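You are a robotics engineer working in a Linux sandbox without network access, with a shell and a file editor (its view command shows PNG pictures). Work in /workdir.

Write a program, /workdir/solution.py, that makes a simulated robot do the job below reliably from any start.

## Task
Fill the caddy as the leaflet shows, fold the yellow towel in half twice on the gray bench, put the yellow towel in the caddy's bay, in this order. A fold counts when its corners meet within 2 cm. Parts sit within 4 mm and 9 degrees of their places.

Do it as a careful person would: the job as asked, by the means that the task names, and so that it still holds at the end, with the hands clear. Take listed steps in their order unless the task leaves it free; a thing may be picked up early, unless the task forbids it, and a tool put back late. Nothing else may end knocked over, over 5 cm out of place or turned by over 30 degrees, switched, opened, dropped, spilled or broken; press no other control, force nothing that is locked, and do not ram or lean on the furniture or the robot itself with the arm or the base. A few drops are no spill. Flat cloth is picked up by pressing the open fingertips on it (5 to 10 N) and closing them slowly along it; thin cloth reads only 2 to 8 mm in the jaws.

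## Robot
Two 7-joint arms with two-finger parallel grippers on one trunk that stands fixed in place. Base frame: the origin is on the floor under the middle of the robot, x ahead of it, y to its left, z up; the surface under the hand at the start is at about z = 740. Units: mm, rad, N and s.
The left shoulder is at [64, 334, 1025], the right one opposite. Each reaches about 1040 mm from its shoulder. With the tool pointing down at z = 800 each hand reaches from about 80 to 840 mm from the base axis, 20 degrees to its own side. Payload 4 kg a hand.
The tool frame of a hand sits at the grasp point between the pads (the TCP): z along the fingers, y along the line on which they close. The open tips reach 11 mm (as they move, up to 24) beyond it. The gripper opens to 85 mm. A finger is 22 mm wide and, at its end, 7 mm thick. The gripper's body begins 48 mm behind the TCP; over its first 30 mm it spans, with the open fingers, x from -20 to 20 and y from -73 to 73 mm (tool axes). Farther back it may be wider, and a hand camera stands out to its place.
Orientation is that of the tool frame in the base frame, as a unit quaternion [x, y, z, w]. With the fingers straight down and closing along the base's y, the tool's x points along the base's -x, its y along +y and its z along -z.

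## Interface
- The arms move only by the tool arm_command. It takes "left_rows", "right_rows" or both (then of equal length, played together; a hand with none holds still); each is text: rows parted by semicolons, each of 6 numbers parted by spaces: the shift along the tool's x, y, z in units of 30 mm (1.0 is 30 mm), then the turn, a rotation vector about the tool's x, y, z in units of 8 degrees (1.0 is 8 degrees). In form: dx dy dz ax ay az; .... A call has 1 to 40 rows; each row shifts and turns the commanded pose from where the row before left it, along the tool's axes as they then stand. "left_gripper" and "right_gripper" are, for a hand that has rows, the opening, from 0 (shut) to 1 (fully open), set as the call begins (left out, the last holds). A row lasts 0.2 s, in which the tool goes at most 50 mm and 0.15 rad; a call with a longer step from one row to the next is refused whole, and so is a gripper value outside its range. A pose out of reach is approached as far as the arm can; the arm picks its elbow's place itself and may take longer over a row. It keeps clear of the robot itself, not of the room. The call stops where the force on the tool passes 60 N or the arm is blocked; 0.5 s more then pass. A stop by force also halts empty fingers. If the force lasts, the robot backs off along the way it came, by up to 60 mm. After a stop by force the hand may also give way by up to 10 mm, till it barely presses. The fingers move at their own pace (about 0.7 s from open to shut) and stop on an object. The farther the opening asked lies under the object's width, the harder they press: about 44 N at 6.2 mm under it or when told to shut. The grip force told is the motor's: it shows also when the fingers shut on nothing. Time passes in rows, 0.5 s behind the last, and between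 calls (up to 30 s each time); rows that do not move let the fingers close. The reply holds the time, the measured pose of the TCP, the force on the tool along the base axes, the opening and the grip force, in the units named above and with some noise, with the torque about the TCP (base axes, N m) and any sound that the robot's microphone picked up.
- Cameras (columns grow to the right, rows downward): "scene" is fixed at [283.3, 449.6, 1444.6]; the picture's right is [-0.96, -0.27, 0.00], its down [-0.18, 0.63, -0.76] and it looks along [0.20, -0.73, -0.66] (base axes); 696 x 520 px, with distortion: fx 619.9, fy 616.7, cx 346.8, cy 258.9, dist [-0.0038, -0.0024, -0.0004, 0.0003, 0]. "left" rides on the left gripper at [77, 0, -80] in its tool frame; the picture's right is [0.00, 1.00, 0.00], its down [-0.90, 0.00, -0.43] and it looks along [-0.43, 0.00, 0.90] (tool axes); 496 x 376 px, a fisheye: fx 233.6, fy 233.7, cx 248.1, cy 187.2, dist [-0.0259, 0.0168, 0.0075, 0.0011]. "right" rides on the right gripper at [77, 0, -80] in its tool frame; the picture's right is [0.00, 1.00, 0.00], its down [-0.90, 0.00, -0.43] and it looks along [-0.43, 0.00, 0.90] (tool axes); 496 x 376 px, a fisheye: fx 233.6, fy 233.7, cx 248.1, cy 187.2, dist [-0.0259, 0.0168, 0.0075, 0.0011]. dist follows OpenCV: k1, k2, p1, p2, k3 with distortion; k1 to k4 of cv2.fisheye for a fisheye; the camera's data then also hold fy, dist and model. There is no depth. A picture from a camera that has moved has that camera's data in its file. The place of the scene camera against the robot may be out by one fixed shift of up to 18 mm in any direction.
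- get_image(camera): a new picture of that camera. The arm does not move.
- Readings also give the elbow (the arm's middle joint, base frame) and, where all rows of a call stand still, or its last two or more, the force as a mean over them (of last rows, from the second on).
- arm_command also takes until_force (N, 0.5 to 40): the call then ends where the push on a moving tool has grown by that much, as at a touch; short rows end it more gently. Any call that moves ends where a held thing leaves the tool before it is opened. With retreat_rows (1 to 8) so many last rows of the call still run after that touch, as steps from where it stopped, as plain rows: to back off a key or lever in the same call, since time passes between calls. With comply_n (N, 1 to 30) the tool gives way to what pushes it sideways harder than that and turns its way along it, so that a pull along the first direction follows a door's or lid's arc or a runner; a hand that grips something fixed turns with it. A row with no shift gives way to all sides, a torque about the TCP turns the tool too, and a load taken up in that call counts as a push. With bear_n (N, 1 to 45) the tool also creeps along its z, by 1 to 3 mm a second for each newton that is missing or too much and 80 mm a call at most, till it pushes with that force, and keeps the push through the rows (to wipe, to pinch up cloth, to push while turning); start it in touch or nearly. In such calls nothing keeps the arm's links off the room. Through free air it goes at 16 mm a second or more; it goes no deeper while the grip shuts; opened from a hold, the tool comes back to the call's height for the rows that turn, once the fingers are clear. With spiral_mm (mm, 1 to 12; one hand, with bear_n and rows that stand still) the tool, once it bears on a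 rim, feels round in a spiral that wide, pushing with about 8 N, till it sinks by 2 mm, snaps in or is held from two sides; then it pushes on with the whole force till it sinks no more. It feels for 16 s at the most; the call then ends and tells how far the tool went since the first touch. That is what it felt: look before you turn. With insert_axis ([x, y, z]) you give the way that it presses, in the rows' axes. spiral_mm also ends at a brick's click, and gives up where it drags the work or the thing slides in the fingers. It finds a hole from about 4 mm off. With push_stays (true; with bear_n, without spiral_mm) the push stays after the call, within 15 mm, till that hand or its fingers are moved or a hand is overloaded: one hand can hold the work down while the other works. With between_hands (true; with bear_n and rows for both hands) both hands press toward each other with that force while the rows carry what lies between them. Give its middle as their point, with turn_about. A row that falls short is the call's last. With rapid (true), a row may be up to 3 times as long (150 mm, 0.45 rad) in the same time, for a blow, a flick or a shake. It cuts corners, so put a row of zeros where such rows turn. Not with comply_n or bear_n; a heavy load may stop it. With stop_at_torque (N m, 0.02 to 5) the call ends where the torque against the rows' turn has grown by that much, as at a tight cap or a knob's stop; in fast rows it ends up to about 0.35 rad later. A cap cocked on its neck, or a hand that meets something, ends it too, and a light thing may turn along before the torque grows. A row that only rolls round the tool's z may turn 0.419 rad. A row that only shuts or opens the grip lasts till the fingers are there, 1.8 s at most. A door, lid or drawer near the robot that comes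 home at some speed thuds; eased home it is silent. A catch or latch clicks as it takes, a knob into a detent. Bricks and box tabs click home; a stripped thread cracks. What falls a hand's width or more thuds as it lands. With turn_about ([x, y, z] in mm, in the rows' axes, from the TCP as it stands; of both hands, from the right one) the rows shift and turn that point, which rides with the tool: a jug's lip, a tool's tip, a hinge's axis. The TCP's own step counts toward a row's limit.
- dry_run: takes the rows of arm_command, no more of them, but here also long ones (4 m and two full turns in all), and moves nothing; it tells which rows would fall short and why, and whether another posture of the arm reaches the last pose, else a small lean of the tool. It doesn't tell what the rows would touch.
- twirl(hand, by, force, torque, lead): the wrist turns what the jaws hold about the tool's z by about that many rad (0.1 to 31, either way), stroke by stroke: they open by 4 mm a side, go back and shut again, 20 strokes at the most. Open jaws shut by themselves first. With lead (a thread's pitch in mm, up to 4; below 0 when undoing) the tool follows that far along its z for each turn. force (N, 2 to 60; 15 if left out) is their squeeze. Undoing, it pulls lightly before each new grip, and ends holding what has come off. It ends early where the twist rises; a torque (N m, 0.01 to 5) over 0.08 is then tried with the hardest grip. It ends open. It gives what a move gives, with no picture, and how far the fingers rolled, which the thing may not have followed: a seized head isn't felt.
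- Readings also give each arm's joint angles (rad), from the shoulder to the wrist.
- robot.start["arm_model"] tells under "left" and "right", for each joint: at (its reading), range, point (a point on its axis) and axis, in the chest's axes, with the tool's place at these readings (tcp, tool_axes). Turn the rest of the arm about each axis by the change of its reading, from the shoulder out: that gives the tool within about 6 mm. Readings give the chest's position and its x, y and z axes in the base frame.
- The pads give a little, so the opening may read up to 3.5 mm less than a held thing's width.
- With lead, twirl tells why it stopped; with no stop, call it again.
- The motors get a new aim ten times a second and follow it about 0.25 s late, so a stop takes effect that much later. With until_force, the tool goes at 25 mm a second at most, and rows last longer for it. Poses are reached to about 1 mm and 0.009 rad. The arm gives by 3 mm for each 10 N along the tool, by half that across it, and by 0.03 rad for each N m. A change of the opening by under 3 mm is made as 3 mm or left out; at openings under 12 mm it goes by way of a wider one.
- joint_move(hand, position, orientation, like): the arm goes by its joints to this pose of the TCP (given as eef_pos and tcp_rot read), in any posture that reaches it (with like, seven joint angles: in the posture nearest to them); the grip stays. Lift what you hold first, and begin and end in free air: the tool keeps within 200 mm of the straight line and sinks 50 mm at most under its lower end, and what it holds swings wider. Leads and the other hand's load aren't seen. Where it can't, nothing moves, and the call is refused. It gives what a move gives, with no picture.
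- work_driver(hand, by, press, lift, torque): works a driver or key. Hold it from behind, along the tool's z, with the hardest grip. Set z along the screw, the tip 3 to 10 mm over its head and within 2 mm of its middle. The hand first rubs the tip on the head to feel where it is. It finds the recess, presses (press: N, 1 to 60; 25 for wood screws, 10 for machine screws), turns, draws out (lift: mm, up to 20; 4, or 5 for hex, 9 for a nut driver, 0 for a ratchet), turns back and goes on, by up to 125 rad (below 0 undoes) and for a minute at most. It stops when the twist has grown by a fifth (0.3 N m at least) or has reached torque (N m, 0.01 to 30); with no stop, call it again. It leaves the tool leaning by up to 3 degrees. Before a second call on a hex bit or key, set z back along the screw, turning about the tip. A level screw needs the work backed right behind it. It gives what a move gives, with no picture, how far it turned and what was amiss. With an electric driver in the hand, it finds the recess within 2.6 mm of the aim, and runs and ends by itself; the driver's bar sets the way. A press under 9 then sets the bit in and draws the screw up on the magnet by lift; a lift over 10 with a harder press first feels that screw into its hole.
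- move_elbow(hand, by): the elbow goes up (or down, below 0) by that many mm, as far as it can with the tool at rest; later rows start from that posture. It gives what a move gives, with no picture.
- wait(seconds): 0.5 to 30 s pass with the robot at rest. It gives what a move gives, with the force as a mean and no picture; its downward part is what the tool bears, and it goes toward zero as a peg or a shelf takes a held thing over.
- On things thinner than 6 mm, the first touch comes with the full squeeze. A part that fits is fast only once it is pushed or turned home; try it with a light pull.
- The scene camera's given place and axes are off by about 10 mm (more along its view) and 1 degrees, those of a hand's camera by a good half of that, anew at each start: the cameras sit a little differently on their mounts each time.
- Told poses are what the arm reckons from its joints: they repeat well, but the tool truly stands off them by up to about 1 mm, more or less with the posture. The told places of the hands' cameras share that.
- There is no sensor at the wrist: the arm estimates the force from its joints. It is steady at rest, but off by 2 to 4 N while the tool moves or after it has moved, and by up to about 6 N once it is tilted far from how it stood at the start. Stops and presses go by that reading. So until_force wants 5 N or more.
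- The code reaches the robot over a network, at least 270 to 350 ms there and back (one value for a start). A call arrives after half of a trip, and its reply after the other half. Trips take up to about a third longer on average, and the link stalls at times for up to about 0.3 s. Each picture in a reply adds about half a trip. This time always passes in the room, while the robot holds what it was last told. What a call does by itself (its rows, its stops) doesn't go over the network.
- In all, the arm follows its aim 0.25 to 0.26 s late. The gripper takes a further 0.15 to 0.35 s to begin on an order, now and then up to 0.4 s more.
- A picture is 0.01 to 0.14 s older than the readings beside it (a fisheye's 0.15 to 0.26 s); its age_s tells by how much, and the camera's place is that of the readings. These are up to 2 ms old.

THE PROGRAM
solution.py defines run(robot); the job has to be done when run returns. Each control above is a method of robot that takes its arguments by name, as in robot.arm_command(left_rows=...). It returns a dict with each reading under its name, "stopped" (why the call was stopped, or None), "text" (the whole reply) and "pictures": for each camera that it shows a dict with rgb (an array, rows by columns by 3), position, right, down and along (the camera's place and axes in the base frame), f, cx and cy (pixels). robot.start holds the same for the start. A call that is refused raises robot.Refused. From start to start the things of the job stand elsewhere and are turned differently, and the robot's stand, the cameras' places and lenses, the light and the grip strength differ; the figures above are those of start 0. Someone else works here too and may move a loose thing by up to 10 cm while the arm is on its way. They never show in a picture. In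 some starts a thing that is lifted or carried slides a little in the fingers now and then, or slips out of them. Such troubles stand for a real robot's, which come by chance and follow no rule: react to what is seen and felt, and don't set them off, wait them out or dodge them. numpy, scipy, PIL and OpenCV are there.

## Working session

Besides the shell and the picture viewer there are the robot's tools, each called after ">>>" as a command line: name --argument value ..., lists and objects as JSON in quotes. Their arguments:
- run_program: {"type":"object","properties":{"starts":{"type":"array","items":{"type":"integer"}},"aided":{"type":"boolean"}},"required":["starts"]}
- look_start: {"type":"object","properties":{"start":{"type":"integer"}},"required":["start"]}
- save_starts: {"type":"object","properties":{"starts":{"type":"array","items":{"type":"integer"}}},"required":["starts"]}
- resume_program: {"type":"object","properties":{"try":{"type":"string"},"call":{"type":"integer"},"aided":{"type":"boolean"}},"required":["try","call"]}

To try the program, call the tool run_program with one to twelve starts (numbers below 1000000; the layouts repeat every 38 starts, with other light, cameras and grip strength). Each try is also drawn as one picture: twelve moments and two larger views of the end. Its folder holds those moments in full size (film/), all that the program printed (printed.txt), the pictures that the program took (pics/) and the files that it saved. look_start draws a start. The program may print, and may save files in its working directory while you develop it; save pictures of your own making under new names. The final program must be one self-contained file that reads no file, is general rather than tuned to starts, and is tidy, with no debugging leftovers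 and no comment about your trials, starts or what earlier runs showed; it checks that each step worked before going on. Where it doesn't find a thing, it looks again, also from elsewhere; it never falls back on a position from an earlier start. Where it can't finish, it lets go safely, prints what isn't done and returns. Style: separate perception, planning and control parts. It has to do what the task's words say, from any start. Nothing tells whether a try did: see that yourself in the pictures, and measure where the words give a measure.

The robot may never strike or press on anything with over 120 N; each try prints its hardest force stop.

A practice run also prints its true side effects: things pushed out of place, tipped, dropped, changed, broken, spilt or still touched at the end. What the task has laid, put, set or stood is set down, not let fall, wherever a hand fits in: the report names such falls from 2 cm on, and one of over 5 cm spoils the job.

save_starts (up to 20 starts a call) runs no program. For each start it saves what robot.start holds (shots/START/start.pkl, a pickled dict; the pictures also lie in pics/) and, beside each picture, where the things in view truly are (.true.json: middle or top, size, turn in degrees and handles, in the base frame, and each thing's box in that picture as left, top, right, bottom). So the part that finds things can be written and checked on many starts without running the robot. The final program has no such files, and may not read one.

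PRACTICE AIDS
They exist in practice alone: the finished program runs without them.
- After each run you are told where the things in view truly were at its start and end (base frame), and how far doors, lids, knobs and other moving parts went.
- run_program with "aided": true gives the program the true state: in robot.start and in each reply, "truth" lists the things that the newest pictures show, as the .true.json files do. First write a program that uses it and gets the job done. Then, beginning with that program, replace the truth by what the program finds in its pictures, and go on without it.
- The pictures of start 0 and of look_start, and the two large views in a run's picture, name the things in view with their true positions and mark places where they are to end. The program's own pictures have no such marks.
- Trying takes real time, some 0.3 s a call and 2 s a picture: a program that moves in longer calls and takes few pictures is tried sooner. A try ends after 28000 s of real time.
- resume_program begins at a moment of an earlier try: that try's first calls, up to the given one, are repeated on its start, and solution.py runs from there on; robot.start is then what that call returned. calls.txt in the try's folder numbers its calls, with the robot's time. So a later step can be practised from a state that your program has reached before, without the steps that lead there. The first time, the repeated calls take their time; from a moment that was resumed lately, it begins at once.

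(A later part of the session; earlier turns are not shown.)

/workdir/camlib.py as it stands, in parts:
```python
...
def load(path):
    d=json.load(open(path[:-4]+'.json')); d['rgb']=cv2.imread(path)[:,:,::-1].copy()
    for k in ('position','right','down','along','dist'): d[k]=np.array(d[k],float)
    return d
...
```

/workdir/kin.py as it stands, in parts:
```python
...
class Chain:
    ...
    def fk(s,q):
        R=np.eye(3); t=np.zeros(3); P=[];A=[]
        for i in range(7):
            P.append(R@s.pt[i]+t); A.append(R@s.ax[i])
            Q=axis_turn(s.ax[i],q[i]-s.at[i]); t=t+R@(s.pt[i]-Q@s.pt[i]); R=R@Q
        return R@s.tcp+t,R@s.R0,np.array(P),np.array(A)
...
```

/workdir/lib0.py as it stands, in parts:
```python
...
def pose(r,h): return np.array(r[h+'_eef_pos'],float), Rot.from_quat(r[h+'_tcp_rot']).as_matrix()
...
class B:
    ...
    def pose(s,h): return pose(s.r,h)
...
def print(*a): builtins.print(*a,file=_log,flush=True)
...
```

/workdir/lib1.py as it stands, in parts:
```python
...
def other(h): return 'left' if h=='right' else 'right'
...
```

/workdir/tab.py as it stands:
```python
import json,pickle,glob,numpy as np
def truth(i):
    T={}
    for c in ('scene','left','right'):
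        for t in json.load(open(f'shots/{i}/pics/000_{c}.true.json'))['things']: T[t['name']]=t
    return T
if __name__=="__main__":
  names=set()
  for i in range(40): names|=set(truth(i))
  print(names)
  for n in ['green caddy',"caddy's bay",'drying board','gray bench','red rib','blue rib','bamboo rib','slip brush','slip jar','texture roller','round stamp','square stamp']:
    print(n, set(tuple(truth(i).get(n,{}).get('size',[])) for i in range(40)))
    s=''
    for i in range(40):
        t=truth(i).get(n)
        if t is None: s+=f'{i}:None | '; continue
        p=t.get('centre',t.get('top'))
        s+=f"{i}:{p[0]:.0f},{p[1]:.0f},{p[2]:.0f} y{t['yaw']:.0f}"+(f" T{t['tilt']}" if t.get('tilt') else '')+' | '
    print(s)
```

View /workdir/tmp/m.png

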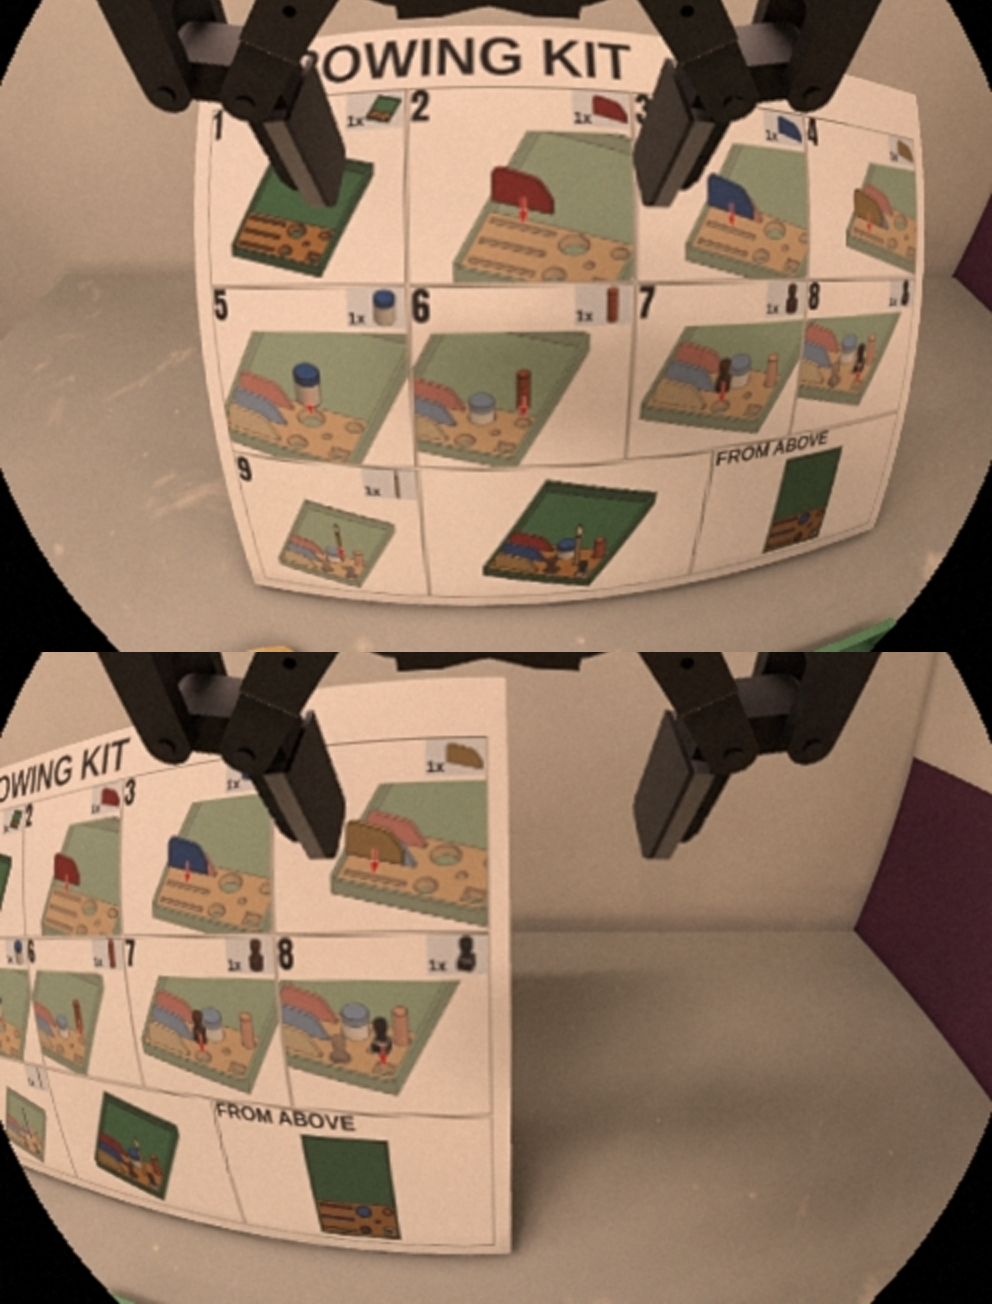

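```bash
cd /workdir; python3 - <<'E'
import pickle,numpy as np
np.set_printoptions(precision=3,suppress=True,linewidth=160)
for i in (0,1,2,3,7,11,20,39):
    s=pickle.load(open(f'shots/{i}/start.pkl','rb'))
    print(i,s['left_eef_pos'],s['right_eef_pos'],s['left_tcp_rot'],s['right_tcp_rot'],s['left_joint angles'][6],s['right_joint angles'][6],s['chest position'],s['left_elbow'])
s=pickle.load(open('shots/0/start.pkl','rb'))
exec(open('kin.py').read())
for h in ('left','right'):
    K=Chain(s['arm_model'][h],np.array(s['chest position']))
    p,R,P,A=K.fk(np.zeros(7)); print(h,p);print(R);print(np.c_[P,A]); print(K.lim[:,1])
E
python3 tab.py | cut -c1-1400 | sed -n '2,3p;6,7p;18,25p'
```

```text
0 [376.1, 1.4, 1050.7] [489.9, -552.6, 1024.1] [-0.001, 1.0, 0.001, -0.001] [0.0, 1.0, 0.0, 0.0] 2.353 -2.386 [0.0, -0.0, 1024.7] [163.1, 224.9, 1418.9]
1 [375.7, -20.6, 1009.9] [431.9, -452.5, 1090.0] [0.0, 1.0, 0.0, 0.0] [0.004, 1.0, 0.001, 0.003] 2.288 -2.494 [-0.0, -0.0, 1024.9] [182.1, 210.9, 1409.0]
2 [537.9, -77.0, 1013.6] [425.8, -493.0, 1106.7] [0.0, 1.0, 0.0, 0.0] [0.0, 1.0, 0.0, 0.0] 2.353 -2.525 [0.1, 0.0, 1024.7] [322.0, 149.9, 1300.9]
3 [453.3, 75.3, 1099.3] [469.2, -415.1, 1036.0] [0.0, 1.0, 0.0, 0.0] [-0.001, 1.0, 0.001, 0.001] 2.461 -2.621 [-0.1, -0.0, 1024.9] [213.2, 279.0, 1413.1]
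7 [376.1, 13.5, 1096.9] [464.8, -387.2, 1041.6] [0.0, 1.0, -0.001, 0.001] [0.0, 1.0, 0.0, 0.001] 2.386 -2.491 [-0.0, -0.1, 1024.7] [150.8, 234.1, 1424.0]
11 [375.9, -13.2, 1033.9] [442.2, -444.8, 1114.8] [0.0, 1.0, 0.0, 0.0] [-0.001, 1.0, -0.001, 0.001] 2.243 -2.536 [-0.0, 0.0, 1024.8] [189.9, 230.8, 1412.1]
20 [541.4, -42.0, 1098.6] [395.4, -521.6, 1014.3] [0.0, 1.0, 0.0, 0.0] [-0.001, 1.0, 0.0, 0.0] 2.435 -2.457 [0.1, -0.1, 1024.7] [320.1, 156.1, 1305.9]
39 [373.4, -45.9, 1021.0] [409.3, -429.1, 1048.4] [0.0, 1.0, 0.0, 0.0] [-0.001, 1.0, 0.0, 0.0] 2.129 -2.349 [0.1, -0.2, 1024.9] [216.1, 218.0, 1399.0]
left [  60.008  328.652 2069.211]
[[-1.  0.  0.]
 [-0. -1. -0.]
 [ 0. -0.  1.]]
[[  60.     330.     896.3      0.       0.      -1.   ]
 [  60.04   335.381 1024.7      0.       1.       0.   ]
 [  60.001  341.689 1235.098    0.       0.       1.   ]
 [  60.031  335.403 1445.408    0.       1.       0.   ]
 [  59.969  329.017 1653.775    0.      -0.       1.   ]
 [  59.961  328.833 1759.71    -0.       1.      -0.   ]
 [  59.958  328.654 1927.21     0.      -0.       1.   ]]
[3.054 2.199 3.054 2.531 3.054 2.042 3.054]
right [  60.194 -328.737 2069.383]
[[-1.  0.  0.]
 [-0. -1. -0.]
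 [ 0. -0.  1.]]
[[  60.    -330.     896.3      0.       0.       1.   ]
 [  60.04  -335.404 1024.7     -0.       1.       0.   ]
 [  59.98  -341.739 1235.083   -0.       0.      -1.   ]
 [  60.038 -335.319 1445.493   -0.       1.       0.   ]
 [  60.119 -329.038 1653.948   -0.       0.      -1.   ]
 [  60.154 -328.844 1759.883   -0.       1.       0.   ]
 [  60.185 -328.713 1927.283   -0.       0.      -1.   ]]
[3.054 2.199 3.054 2.531 3.054 2.042 3.054]
green caddy {(212.0, 312.0, 30.0)}
0:531,-200,755 y-89 | 1:492,-258,755 y-80 | 2:509,-322,755 y-93 | 3:558,-109,755 y-107 | 4:421,-172,755 y-93 | 5:455,-274,755 y-82 | 6:516,-273,755 y-93 | 7:610,-217,755 y-84 | 8:664,-323,755 y-96 | 9:516,-207,755 y-80 | 10:598,-179,755 y-90 | 11:601,-213,755 y-93 | 12:459,-243,755 y-101 | 13:468,-142,755 y-96 | 14:550,-224,755 y-92 | 15:515,-375,755 y-90 | 16:627,-218,755 y-83 | 17:594,-255,755 y-92 | 18:623,-326,755 y-99 | 19:445,-270,755 y-82 | 20:454,-315,755 y-78 | 21:605,-115,755 y-77 | 22:501,-236,755 y-86 | 23:516,-298,755 y-88 | 24:480,-236,755 y-92 | 25:506,-218,755 y-87 | 26:486,-245,755 y-100 | 27:535,-357,755 y-93 | 28:502,-176,755 y-78 | 29:567,-318,755 y-116 | 30:510,-322,755 y-90 | 31:423,-220,755 y-80 | 32:574,-333,755 y-96 | 33:446,-288,755 y-92 | 34:521,-278,755 y-107 | 35:484,-227,755 y-98 | 36:552,-257,755 y-85 | 37:605,-171,755 y-79 | 38:531,-199,755 y-89 | 39:492,-258,755 y-80 | 
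drying board {(160.0, 330.0, 29.0)}
0:504,-437,754 y-92 | 1:444,-529,754 y-90 | 2:430,-601,754 y-91 | 3:547,-425,754 y-89 | 4:395,-430,754 y-90 | 5:445,-580,754 y-90 | 6:460,-512,754 y-89 | 7:525,-459,754 y-87 | 8:604,-574,754 y-95 | 9:508,-514,754 y-91 | 10:609,-465,754 y-87 | 11:545,-480,754 y-90 | 12:439,-521,754 y-90 | 13:409,-464,754 y-87 | 14:482,-505,754 y-89 | 15:495,-580,754 y-90 | 16:600,-466,754 y-90 | 17:534,-517,754 y-90 | 18:551,-578,754 y-94 | 19:457,-579,754 y-87 | 20:395,-580,754 y-90 | 21:595,-430,754 y-90 | 22:506,-535,754 y-89 | 23:509,-543,754 y-89 | 24:495,-530,754 y-90 | 25:445,-480,754 y-90 | 26:485,-527,754 y-89 | 27:560,-574,754 y-87 | 28:503,-493,754 y-82 | 29:547,-628,754 y-90 | 30:495,-630,754 y-90 | 31:407,-551,754 y-86 | 32:511,-563,754 y-93 | 33:433,-555,754 y-95 | 34:495,-580,754 y-90 | 35:484,-534,754 y-87 | 36:495,-530,754 y-90 | 37:595,-480,754 y-90 | 38:504,-437,754 y-92 | 39:444,-529,754 y-90 | 
slip jar {(37.0, 37.0, 50.0)}
0:326,-307,765 y-103 | 1:365,-529,774 y-46 | 2:398,-530,774 y70 | 3:354,-372,765 y65 | 4:610,-544,765 y-40 | 5:363,-729,765 y-51 | 6:418,-435,774 y89 | 7:785,-543,765 y-40 | 8:617,-509,774 y-156 | 9:550,-646,758 y4 T89 | 10:664,-537,774 y100 | 11:349,-350,765 y-151 | 12:418,-661,765 y159 | 13:387,-637,765 y-160 | 14:324,-526,774 y90 | 15:717,-674,765 y-124 | 16:849,-591,765 y-60 | 17:741,-578,765 y21 | 18:422,-718,765 y-177 | 19:366,-754,765 y-57 | 20:343,-708,765 y-147 | 21:862,-429,765 y119 | 22:416,-712,765 y-92 | 23:310,-384,765 y-144 | 24:468,-710,765 y25 | 25:483,-612,758 y-176 T89 | 26:345,-688,765 y-81 | 27:409,-715,758 y8 T89 | 28:359,-432,774 y-85 | 29:687,-754,765 y57 | 30:517,-709,774 y100 | 31:480,-683,758 y9 T89 | 32:658,-494,774 y86 | 33:708,-552,765 y-155 | 34:627,-658,774 y-44 | 35:568,-658,758 y2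 T89 | 36:445,-476,774 y-144 | 37:642,-658,765 y-5 | 38:326,-307,765 y-103 | 39:365,-529,774 y-46 | 
texture roller {(20.0, 20.0, 66.0)}
0:591,-332,765 y53 T59 | 1:540,-601,782 y-147 | 2:430,-728,750 y176 T90 | 3:427,-311,773 y65 | 4:338,-433,782 y-72 | 5:680,-629,773 y26 | 6:670,-568,773 y7 | 7:496,-630,773 y53 | 8:545,-725,773 y30 | 9:377,-394,750 y-3 T90 | 10:820,-611,773 y91 | 11:519,-612,773 y-160 | 12:574,-670,773 y-100 | 13:451,-534,782 y81 | 14:342,-577,782 y-51 | 15:434,-741,773 y40 | 16:546,-535,782 y-48 | 17:374,-559,782 y-161 | 18:568,-633,782 y-119 | 19:528,-452,750 y1 T90 | 20:453,-701,750 y0 T90 | 21:502,-296,773 y-137 | 22:519,-416,750 y1 T90 | 23:307,-532,773 y159 | 24:442,-532,782 y-46 | 25:289,-336,773 y105 | 26:478,-640,773 y-114 | 27:412,-503,782 y-174 | 28:376,-578,782 y7 | 29:440,-809,773 y-88 | 30:365,-495,773 y3 | 31:717,-555,773 y-173 | 32:470,-777,773 y-90 | 33:276,-681,773 y58 | 34:345,-628,782 y-89 | 35:363,-547,782 y-151 | 36:319,-501,773 y-7 | 37:403,-452,773 y-13 | 38:591,-332,765 y54 T59 | 39:540,-601,782 y-147 | 
round stamp {(26.0, 26.0, 52.0)}
0:414,-411,775 y-64 | 1:713,-464,766 y99 | 2:313,-622,775 y-105 | 3:635,-574,766 y-101 | 4:201,-505,766 y-175 | 5:386,-512,775 y152 | 6:407,-679,766 y-76 | 7:565,-584,766 y108 | 8:440,-435,766 y-101 | 9:425,-748,766 y-22 | 10:452,-606,766 y-83 | 11:597,-619,766 y-36 | 12:651,-434,766 y-159 | 13:347,-484,775 y49 | 14:446,-508,775 y160 | 15:382,-703,766 y124 | 16:444,-508,775 y81 | 17:576,-743,766 y37 | 18:617,-722,752 y-91 T96 | 19:260,-448,766 y-37 | 20:603,-609,766 y127 | 21:661,-352,775 y56 | 22:391,-414,766 y142 | 23:304,-476,766 y75 | 24:332,-384,766 y24 | 25:393,-615,766 y-138 | 26:506,-720,766 y131 | 27:472,-608,775 y28 | 28:828,-500,766 y159 | 29:481,-757,766 y-131 | 30:383,-781,766 y-100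 | 31:541,-466,775 y-26 | 32:437,-701,752 y-33 T97 | 33:356,-475,775 y78 | 34:762,-545,766 y-72 | 35:332,-618,775 y168 | 36:344,-335,766 y-122 | 37:555,-351,766 y-33 | 38:414,-411,775 y-64 | 39:713,-464,766 y99 | 
square stamp {(22.0, 22.0, 52.0)}
0:420,-358,775 y-173 | 1:288,-553,775 y-29 | 2:322,-672,775 y59 | 3:462,-436,775 y-9 | 4:376,-558,766 y-91 | 5:285,-644,775 y-102 | 6:353,-691,766 y-130 | 7:616,-376,775 y-11 | 8:445,-612,775 y-180 | 9:434,-556,775 y45 | 10:543,-453,775 y-13 | 11:494,-481,775 y172 | 12:706,-522,766 y18 | 13:298,-587,766 y34 | 14:459,-446,775 y-85 | 15:422,-594,775 y-155 | 16:666,-398,775 y-87 | 17:615,-661,766 y-137 | 18:538,-546,775 y61 | 19:388,-653,775 y152 | 20:457,-757,766 y46 | 21:520,-491,775 y-45 | 22:361,-701,766 y-47 | 23:344,-664,766 y-96 | 24:397,-483,775 y118 | 25:299,-402,775 y167 | 26:649,-384,751 y-172 T93 | 27:559,-711,766 y-161 | 28:580,-370,751 y148 T93 | 29:556,-750,766 y15 | 30:611,-502,751 y95 T93 | 31:198,-506,766 y-170 | 32:423,-490,775 y80 | 33:406,-720,766 y-104 | 34:531,-705,751 y-81 T93 | 35:425,-534,775 y-129 | 36:719,-570,766 y12 | 37:479,-477,775 y-81 | 38:420,-358,775 y-173 | 39:288,-553,775 y-29 | 
```

```bash
mkdir -p /workdir/src /workdir/exp; cd /workdir; cat > src/10_geom.py <<'E'
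# ============================================================================
# Geometry helpers (mm; angles in degrees unless they are joint angles)
# ============================================================================

UP = np.array([0.0, 0.0, 1.0])


def vec(*values):
    return np.array(values, float)


def unit(v):
    v = np.asarray(v, float)
    return v / (np.linalg.norm(v, axis=-1, keepdims=True) + 1e-12)


def distance(a, b):
    return float(np.linalg.norm(np.subtract(a, b)))


def wrap(angle, period=360.0):
    return (angle + period / 2) % period - period / 2


def bearing(v):
    return float(np.degrees(np.arctan2(v[1], v[0])))


def heading(angle):
    return vec(np.cos(np.radians(angle)), np.sin(np.radians(angle)), 0.0)


def at_height(point, z):
    return vec(point[0], point[1], z)


def rot_z(angle):
    c, s = np.cos(np.radians(angle)), np.sin(np.radians(angle))
    return np.array([[c, -s, 0], [s, c, 0], [0, 0, 1]])


def rot_y(angle):
    c, s = np.cos(np.radians(angle)), np.sin(np.radians(angle))
    return np.array([[c, 0, s], [0, 1, 0], [-s, 0, c]])


def rot_x(angle):
    c, s = np.cos(np.radians(angle)), np.sin(np.radians(angle))
    return np.array([[1, 0, 0], [0, c, -s], [0, s, c]])


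def rot_vector(v):
    """Rotation matrix of a rotation vector in rad."""
    return cv2.Rodrigues(np.asarray(v, float))[0]


def hand_down(facing, lean=0.0):
    """Tool axes with the fingers down and the camera on the side `facing`.

    A positive lean swings the fingers toward that side and the camera up.
    """
    return rot_z(facing) @ rot_y(-lean) @ np.diag([1.0, -1.0, -1.0])


class Pose:
    """A rigid frame: origin p, and axes in the columns of R."""

    def __init__(self, p, R=None):
        self.p = np.array(p, float)
        self.R = np.eye(3) if R is None else np.array(R, float)

    def __matmul__(self, other):
        return Pose(self.p + self.R @ other.p, self.R @ other.R)

    def inverse(self):
        return Pose(-self.R.T @ self.p, self.R.T)

    def apply(self, points):
        return np.asarray(points, float) @ self.R.T + self.p

    def local(self, points):
        return (np.asarray(points, float) - self.p) @ self.R

    def shifted(self, shift):
        return Pose(self.p + shift, self.R)

    def at_height(self, z):
        return Pose(at_height(self.p, z), self.R)

    def backed(self, length):
        return Pose(self.p - length * self.R[:, 2], self.R)

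    @property
    def yaw(self):
        return bearing(self.R[:, 0])


E
cat > src/30_kin.py <<'E'
class Reach:
    """Closed-form kinematics of one arm (shoulder, elbow and wrist as points)."""

    def __init__(self, model, chest):
        points = np.array(model["point"], float) + chest
        self.limit = np.array(model["range"], float)[:, 1]
        self.shoulder = points[1]
        self.upper = distance(points[3], points[1])
        self.fore = distance(points[5], points[3])
        self.hand = distance(np.add(model["tcp"], chest), points[5])
        mirror = np.sign(model["axis"][0][2])
        self.sign = vec(mirror, 1, -mirror, 1, -mirror, 1, -mirror)

    def joints(self, p, R, swivel=0.0):
        """Joint angles for tool poses (n, 3) and (n, 3, 3), and the wrist's span."""
        to_wrist = p - self.hand * R[:, :, 2] - self.shoulder
        span = np.linalg.norm(to_wrist, axis=1)
        along = to_wrist / span[:, None]
        d = np.clip(span, self.upper - self.fore + 1, self.upper + self.fore - 0.1)
        rise = np.arccos((self.upper ** 2 + d ** 2 - self.fore ** 2) / (2 * self.upper * d))[:, None]
        above = unit(UP - along * along[:, 2:])
        out = np.cos(swivel) * above + np.sin(swivel) * np.cross(along, above)
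        upper = np.cos(rise) * along + np.sin(rise) * out
        fore = unit(along * d[:, None] - self.upper * upper)
        hinge = unit(np.cross(upper, fore))
        wrist = np.stack([np.cross(hinge, fore), hinge, fore], axis=1) @ R
        ahead = np.where(np.sum(upper[:, :2] * along[:, :2], axis=1) < 0, -1.0, 1.0)
        base = np.arctan2(ahead * upper[:, 1], ahead * upper[:, 0])
        side = np.stack([-np.sin(base), np.cos(base), 0 * base], axis=1)
        twist = np.arctan2(np.sum(np.cross(side, hinge) * upper, axis=1), np.sum(side * hinge, axis=1))
        q = np.stack([base, ahead * np.arccos(upper[:, 2]), twist,
                      np.arccos(np.clip(np.sum(upper * fore, axis=1), -1, 1)),
                      np.arctan2(wrist[:, 1, 2], wrist[:, 0, 2]), np.arccos(np.clip(wrist[:, 2, 2], -1, 1)),
                      np.arctan2(-wrist[:, 2, 1], wrist[:, 2, 0])], axis=1)
        return q * self.sign, span

    def slack(self, q, span):
        """How far postures are from the arm's limits, in rad (100 mm of span count as 1)."""
        room = self.limit - np.abs(q)
        room[:, [4, 6]] -= 0.25
        return np.minimum(room.min(axis=1), (self.upper + self.fore - 6 - span) / 100)

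    def ease(self, poses):
        """Least slack over some poses, each taken by itself."""
        return float(self.slack(*self.joints(*stacked(poses))).min())

    def follow(self, poses, now):
        """Least slack along a dense path that begins at joint angles `now`, and its last posture."""
        q, span = self.joints(*stacked(poses))
        if now[5] < 0:
            q[:, 5] *= -1
            q[:, [4, 6]] += np.pi
        for j in (4, 6):
            q[:, j] = np.unwrap(np.r_[now[j], q[:, j]])[1:]
        slack = self.slack(q, span)
        return float(slack[min(len(slack) - 1, 3):].min()), q[-1]


def stacked(poses):
    return np.array([pose.p for pose in poses]), np.array([pose.R for pose in poses])


def between(start, end, count, long_way=False):
    """Poses after `start` up to `end`: a straight line, a swing of the fingers and a roll about them."""
    swing, roll = swing_and_roll(start, end, long_way)
    return [Pose(start.p + (end.p - start.p) * s, rot_vector(swing * s) @ start.R @ rot_z(roll * s))
            for s in np.arange(1, count + 1) / count]


def swing_and_roll(start, end, long_way=False):
    axis = np.cross(start.R[:, 2], end.R[:, 2])
    swing = unit(axis) * np.arctan2(np.linalg.norm(axis), start.R[:, 2] @ end.R[:, 2])
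    roll = bearing(((rot_vector(swing) @ start.R).T @ end.R)[:, 0])
    return swing, roll - np.copysign(360.0, roll) if long_way else roll


def rows_needed(start, end, step, long_way=False, turn=0.14):
    swing, roll = swing_and_roll(start, end, long_way)
    angle = np.hypot(np.linalg.norm(swing), np.radians(roll))
    return max(1, int(np.ceil(max(distance(start.p, end.p) / step, angle / turn))))


E
cat > src/00_head.py <<'E'
"""Fill the caddy, fold the yellow towel twice on the bench and lay it in the caddy's bay."""
import itertools
from dataclasses import dataclass

import cv2
import numpy as np
from scipy.optimize import least_squares, minimize
from scipy.spatial.transform import Rotation

E
cat > tmp/t_kin.py <<'E'
import pickle
exec(open('src/00_head.py').read()+open('src/10_geom.py').read()+open('src/30_kin.py').read())
exec(open('kin.py').read())
np.set_printoptions(precision=2,suppress=True,linewidth=160)
s=pickle.load(open('shots/0/start.pkl','rb'))
for h in ('left','right'):
    K=Chain(s['arm_model'][h],np.array(s['chest position'])); A=Reach(s['arm_model'][h],np.array(s['chest position']))
    print(A.shoulder,A.upper,A.fore,A.hand,A.sign)
    for p,f,l,sw in (((500,-100,900),0,0,0),((400,0,800),60,20,0.3),((300,-300,1000),-100,-30,-0.3),((540,0,1000),70,-90,0)):
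        R=hand_down(f,l); q,sp=A.joints(np.array([p],float),R[None],sw)
        p1,R1,_,_=K.fk(q[0]); print(h,q[0],sp,p1-p,Rotation.from_matrix(R.T@R1).magnitude().round(3))
    q,sp=A.joints(np.array([s[h+'_eef_pos']]),Rotation.from_quat(s[h+'_tcp_rot']).as_matrix()[None]); print(q,s[h+'_joint angles'])
E
python3 tmp/t_kin.py
```

```text
[  64.   333.6 1024.7] 420.70828373113835 314.3703866460707 309.5007269781446 [-1.  1.  1.  1.  1.  1.  1.]Traceback (most recent call last):
  File "/workdir/tmp/t_kin.py", line 11, in <module>
    p1,R1,_,_=K.fk(q[0]); print(h,q[0],sp,p1-p,Rotation.from_matrix(R.T@R1).magnitude().round(3))
                                               ^^^^^^^^^^^^^^^^^^^^^^^^^^^^^^^^^^^^^^^^^^^^^^
AttributeError: 'float' object has no attribute 'round'
```

```bash
cd /workdir; sed -i 's/Rotation.from_matrix(R.T@R1).magnitude().round(3)/round(Rotation.from_matrix(R.T@R1).magnitude(),3)/' tmp/t_kin.py; python3 tmp/t_kin.py
```

```text
[  64.   333.6 1024.7] 420.70828373113835 314.3703866460707 309.5007269781446 [-1.  1.  1.  1.  1.  1.  1.]
left [ 0.78  0.85 -0.    1.03  0.    1.27 -0.78] [642.07] [-5.   -4.54  0.09] 0.0
left [ 1.23  0.82  0.41  1.61  0.03  0.89 -1.99] [515.13] [-3.07 -7.09 -3.72] 0.0
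left [ 1.31  1.27 -0.3   0.03  0.58  2.31  0.57] [848.97] [-33.11 102.87 -29.1 ] 0.0
left [ 0.07  1.06  0.    1.32 -1.37  1.76 -0.74] [583.95] [-3.82 -4.67  0.36] 0.0
[[ 0.82  0.36  0.    1.4  -0.    1.39  2.32]] [0.831, 0.358, 0.044, 1.401, -0.016, 1.386, 2.353]
[  59.8 -335.4 1024.7] 420.8161237405239 314.45656297810024 309.50016155084637 [ 1.  1. -1.  1. -1.  1. -1.]
right [ 0.49  0.58  0.    1.54 -0.    1.01 -0.49] [532.3] [-0.55  6.5  -0.08] 0.0
right [ 0.35  0.65 -0.5   2.08  0.96  0.22 -0.57] [382.49] [-4.6   3.12  3.62] 0.0
right [-2.   -0.22 -1.29  2.21 -0.66  1.37 -0.74] [344.11] [-2.08 19.9  -2.59] 0.0
right [0.82 1.59 0.   0.03 1.46 2.74 1.45] [858.04] [-84.51 -83.62   3.14] 0.0
[[-0.47  0.43  0.    1.37 -0.    1.34 -2.67]] [-0.044, 0.49, 0.71, 1.384, -0.318, 1.382, -2.386]
```

```bash
cd /workdir; python3 - <<'E'
s=open('src/30_kin.py').read()
s=s.replace("self.shoulder = points[1]\n","self.shoulder = at_height(points[0], points[1][2])\n")
a=s.index('    def ease(self'); b=s.index('def stacked')
s=s[:a]+'''    def flipped(self, q):
        """The same tool poses with the wrist bent the other way."""
        other = q * vec(1, 1, 1, 1, 1, -1, 1)
        other[:, [4, 6]] = wrap(other[:, [4, 6]] + np.pi, 2 * np.pi)
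        return other

    def posture(self, poses):
        """The least twisted posture for each pose, and its slack."""
        q, span = self.joints(*stacked(poses))
        q = np.where(np.abs(q[:, 4:5]) > 1.9, self.flipped(q), q)
        return q, self.slack(q, span)

    def ease(self, poses):
        return float(self.posture(poses)[1].min())

    def follow(self, poses, now):
        """Least slack along a dense path that begins at joint angles `now`, and its last posture."""
        q, span = self.joints(*stacked(poses))
        last = np.array(now, float)
        for i, options in enumerate(np.stack([q, self.flipped(q)], axis=1)):
            options[:, [4, 6]] = last[[4, 6]] + wrap(options[:, [4, 6]] - last[[4, 6]], 2 * np.pi)
            last = q[i] = options[np.argmin(np.abs(options - last)[:, 4:].sum(axis=1))]
        slack = self.slack(q, span)
        return float(slack[min(len(slack) - 1, 3):].min()), last


'''+s[b:]
open('src/30_kin.py','w').write(s)
E
cat > src/40_arm.py <<'E'
class Trouble(Exception):
    """A step did not work out; the text says which and how."""


class Arm:
    """One arm, its gripper and its camera."""

    def __init__(self, rig, side):
        self.rig, self.side = rig, side
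        start = rig.robot.start
        self.reach = Reach(start["arm_model"][side], np.array(start["chest position"], float))
        self.mount = np.zeros(6)

    def _read(self, name):
        return self.rig.reading[f"{self.side}_{name}"]

    @property
    def pose(self):
        return Pose(self._read("eef_pos"), Rotation.from_quat(self._read("tcp_rot")).as_matrix())

    @property
    def joints(self):
        return np.array(self._read("joint angles"), float)

    @property
    def force(self):
        return np.array(self._read("wrist_force"), float)

    @property
    def width(self):
        return float(self._read("width"))

    def look(self):
        return View(self.rig.robot.get_image(camera=self.side)["pictures"][self.side], self.mount)

    def move(self, *goals, **options):
        """Go through the poses in straight lines; tells why the motion stopped, or None."""
        return self.rig.move({self: goals}, **options)

    def shift(self, shift, **options):
        return self.move(self.pose.shifted(shift), **options)

    def hold_still(self, rows=1, opening=None, **options):
        return self.rig.send({self: [np.zeros(6)] * rows}, opening, **options)

    def set_opening(self, opening):
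        self.hold_still(1, opening)

    def travel(self, *goals, step=48.0, opening=None, settle=1):
        """Go through poses in free air, rolling the wrist the way that it has room for."""
        path, pose, now, least = [], self.pose, self.joints, np.inf
        for goal in goals:
            legs = [between(pose, goal, rows_needed(pose, goal, step, way), way) for way in (False, True)]
            outcomes = [self.reach.follow(leg, now) for leg in legs]
            way = int(outcomes[0][0] < 0.05 and outcomes[1][0] > outcomes[0][0])
            path += legs[way]
            pose, now, least = goal, outcomes[way][1], min(least, outcomes[way][0])
        stopped = self.rig.play({self: path}, opening, settle)
        if stopped:
            raise Trouble(f"the {self.side} arm was stopped on its way: {stopped}")
        if not self.is_at(goals[-1]):
            self.regroup(goals[-1])

    def is_at(self, goal, slack=9.0):
        turn = Rotation.from_matrix(self.pose.R.T @ goal.R).magnitude()
        return distance(self.pose.p, goal.p) < slack and turn < 0.06

    def regroup(self, goal):
        """Go to a pose by the joints, ending in an untwisted posture."""
        like = self.reach.posture([goal])[0][0]
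        try:
            self.rig.reading = self.rig.robot.joint_move(
                hand=self.side, position=goal.p.tolist(), like=like.tolist(),
                orientation=Rotation.from_matrix(goal.R).as_quat().tolist())
        except self.rig.robot.Refused as refusal:
            raise Trouble(f"the {self.side} arm cannot reach a pose: {refusal}")
        if not self.is_at(goal):
            raise Trouble(f"the {self.side} arm fell short of a pose")


class Rig:
    """The link to the robot: turns paths into rows and keeps the newest reading."""

    def __init__(self, robot):
        self.robot, self.reading = robot, robot.start
        self.left, self.right = Arm(self, "left"), Arm(self, "right")

    def other(self, arm):
        return self.left if arm is self.right else self.right

    def send(self, rows, opening=None, **options):
        for first in range(0, len(next(iter(rows.values()))), 40):
            for arm, lines in rows.items():
                options[f"{arm.side}_rows"] = ";".join(
                    " ".join(f"{x:.5f}" for x in line) for line in lines[first:first + 40])
                if opening is not None:
                    options[f"{arm.side}_gripper"] = float(np.clip(opening / FULL_OPENING, 0, 1))
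            self.reading = self.robot.arm_command(**options)
            if self.reading["stopped"]:
                return self.reading["stopped"]
        return None

    def play(self, paths, opening=None, settle=1, **options):
        """Run dense paths of equal length, one pose a row."""
        rows = {}
        for arm, path in paths.items():
            steps = [a.inverse() @ b for a, b in zip([arm.pose] + path, path)]
            rows[arm] = [np.r_[s.p / 30, Rotation.from_matrix(s.R).as_rotvec(degrees=True) / 8] for s in steps]
            rows[arm] += [np.zeros(6)] * settle
        return self.send(rows, opening, **options)

    def move(self, goals, step=45.0, opening=None, settle=1, **options):
        """Take one or both hands through their poses, in step with each other."""
        paths, poses = {arm: [] for arm in goals}, {arm: arm.pose for arm in goals}
        for stage in zip(*goals.values()):
            count = max(rows_needed(poses[arm], goal, step) for arm, goal in zip(goals, stage))
            for arm, goal in zip(goals, stage):
                paths[arm] += between(poses[arm], goal, count)
                poses[arm] = goal
        return self.play(paths, opening, settle, **options)


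E
cat > src/20_view.py <<'E'
FULL_OPENING = 85.0
CAMERA_AT = vec(77, 0, -80)


class View:
    """A picture of a hand's fisheye camera, with the camera's place corrected by `mount`."""

    def __init__(self, picture, mount):
        self.rgb = np.asarray(picture["rgb"])
        self.focal = vec(picture["f"], picture["fy"])
        self.centre = vec(picture["cx"], picture["cy"])
        self.dist = np.array(picture["dist"], float)
        axes = np.array([picture["right"], picture["down"], picture["along"]], float).T
        self.told = Pose(picture["position"], Rotation.from_matrix(axes).as_matrix())
        self.set_mount(mount)

    def set_mount(self, mount):
        self.camera = self.told @ Pose(mount[:3], rot_vector(np.radians(mount[3:])))

    def _stretch(self, angle):
        square, k = angle * angle, self.dist
        return 1 + square * (k[0] + square * (k[1] + square * (k[2] + square * k[3])))

    def project(self, points):
        local = self.camera.local(points)
        off_axis = np.hypot(local[..., 0], local[..., 1]) + 1e-9
        angle = np.minimum(np.arctan2(off_axis, local[..., 2]), 1.5)
        return local[..., :2] * (angle * self._stretch(angle) / off_axis)[..., None] * self.focal + self.centre

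    def rays(self, pixels):
        flat = (np.asarray(pixels, float) - self.centre) / self.focal
        radius = angle = np.linalg.norm(flat, axis=-1, keepdims=True) + 1e-9
        for _ in range(6):
            angle = radius / self._stretch(angle)
        return np.concatenate([flat * np.sin(angle) / radius, np.cos(angle)], axis=-1) @ self.camera.R.T

    def on_level(self, pixels, z):
        rays = self.rays(pixels)
        return self.camera.p + rays * (z - self.camera.p[2]) / np.minimum(rays[..., 2:], -0.05)


E
cat > src/90_dev.py <<'E'
import builtins, os, time, pickle, json
np.set_printoptions(precision=1, suppress=True, linewidth=170)
_log = open('log.txt', 'w')
def log(*a): builtins.print(*a, file=_log, flush=True)
try: START = int(os.getcwd().split('start')[-1])
except ValueError: START = -1
class Spy:
    """wraps the robot: logs calls, keeps truth"""
    def __init__(s, robot):
        s.r = robot; s.start = robot.start; s.Refused = robot.Refused; s.t0 = time.time(); s.n = 0
        s.truth = {}; s.rec = []; s.last = robot.start; s.note(robot.start)
    def note(s, r):
        for t in r.get('truth') or []: s.truth[t['name']] = t
    def __getattr__(s, name):
        f = getattr(s.r, name)
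        def g(**kw):
            r = f(**kw); s.n += 1; s.note(r)
            if name == 'get_image':
                log(f"#{s.n} img {kw['camera']}")
                s.rec.append(dict(n=s.n, camera=kw['camera'], truth=r.get('truth'), reading={k: v for k, v in s.last.items() if k not in ('pictures', 'text', 'truth', 'arm_model')}))
                pickle.dump(s.rec, open('rec.pkl', 'wb'))
            elif name != 'dry_run':
                s.last = r
                hs = [h for h in ('left', 'right') if h + '_rows' in kw or kw.get('hand') == h]
                opts = {k: (round(v, 2) if isinstance(v, float) else v) for k, v in kw.items() if 'rows' not in k and k not in ('position', 'orientation', 'like', 'hand')}
                extra = [l for l in r['text'].split('\n') if l and l.split(':')[0] not in r and not l.startswith('truth')]
                log(f"  #{s.n} {name[:5]} t{r['time']} r{time.time()-s.t0:.0f}", *[f"{h[0]}{np.array(r[h+'_eef_pos'])} F{np.array(r[h+'_wrist_force'])} w{r[h+'_width']} q{np.array(r[h+'_joint angles'])[2:]}" for h in hs], opts or '', r['stopped'] or '', *extra)
            return r
        return g
    def at(s, name):
        t = s.truth[name]; return np.array(t.get('centre', t.get('top')), float)
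def for_cam(c, R): return Pose(np.array(c, float) - R @ CAMERA_AT, R)
E
cat > exp/data1.py <<'E'
def run(robot):
    spy = Spy(robot); rig = Rig(spy); L, R = rig.left, rig.right
    L.travel(Pose([420, 260, 1080], hand_down(-30)))
    for x, y in ((380, -650), (660, -650), (660, -350), (380, -350)):
        R.travel(for_cam([x, y, 1130], hand_down(10, 10 if x > 500 else 0))); R.look()
    c = spy.at('green caddy'); yaw = spy.truth['green caddy']['yaw'] + 90
    I = c - 96 * heading(yaw)
    for f, l, h in ((0, 0, 1090), (-90, 0, 990), (-45, 20, 990), (0, 0, 930), (50, -20, 990), (90, 0, 990)):
        Rm = hand_down(f, l); cam = at_height(I, h) - (h - 770) * np.tan(np.radians(l - 8)) * heading(f)
        P = for_cam(cam, Rm)
        if R.reach.ease([P]) < 0: log('skip', f, l); continue
        R.travel(P, settle=2); R.look()
    b = spy.at('gray bench')
    R.travel(for_cam([b[0] - 60, b[1], 1060], hand_down(0, 50))); R.look()
    if START == 0:
        R.travel(Pose([520, -150, 900], hand_down(0)))
        L.travel(for_cam([520, 120, 1000], hand_down(-90, 95))); L.look()
        R.travel(Pose([520, -150, 900], hand_down(-90))); L.look()
        R.set_opening(20); L.look()
        R.travel(Pose([520, -150, 900], hand_down(90))); L.look()
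        for w in (0, 20, 37, 55, 85):
            R.set_opening(w); R.look()
E
cat > build.sh <<'E'
#!/bin/bash
# build.sh [experiment]: concatenate the sources into solution.py
cd /workdir
if [ -n "$1" ]; then cat $(ls src/[0-8]*.py) src/90_dev.py exp/$1.py > solution.py; else cat $(ls src/[0-8]*.py) > solution.py; fi
python3 -m py_compile solution.py && wc -l solution.py
E
chmod +x build.sh; ./build.sh data1
```

```text
415 solution.py
```

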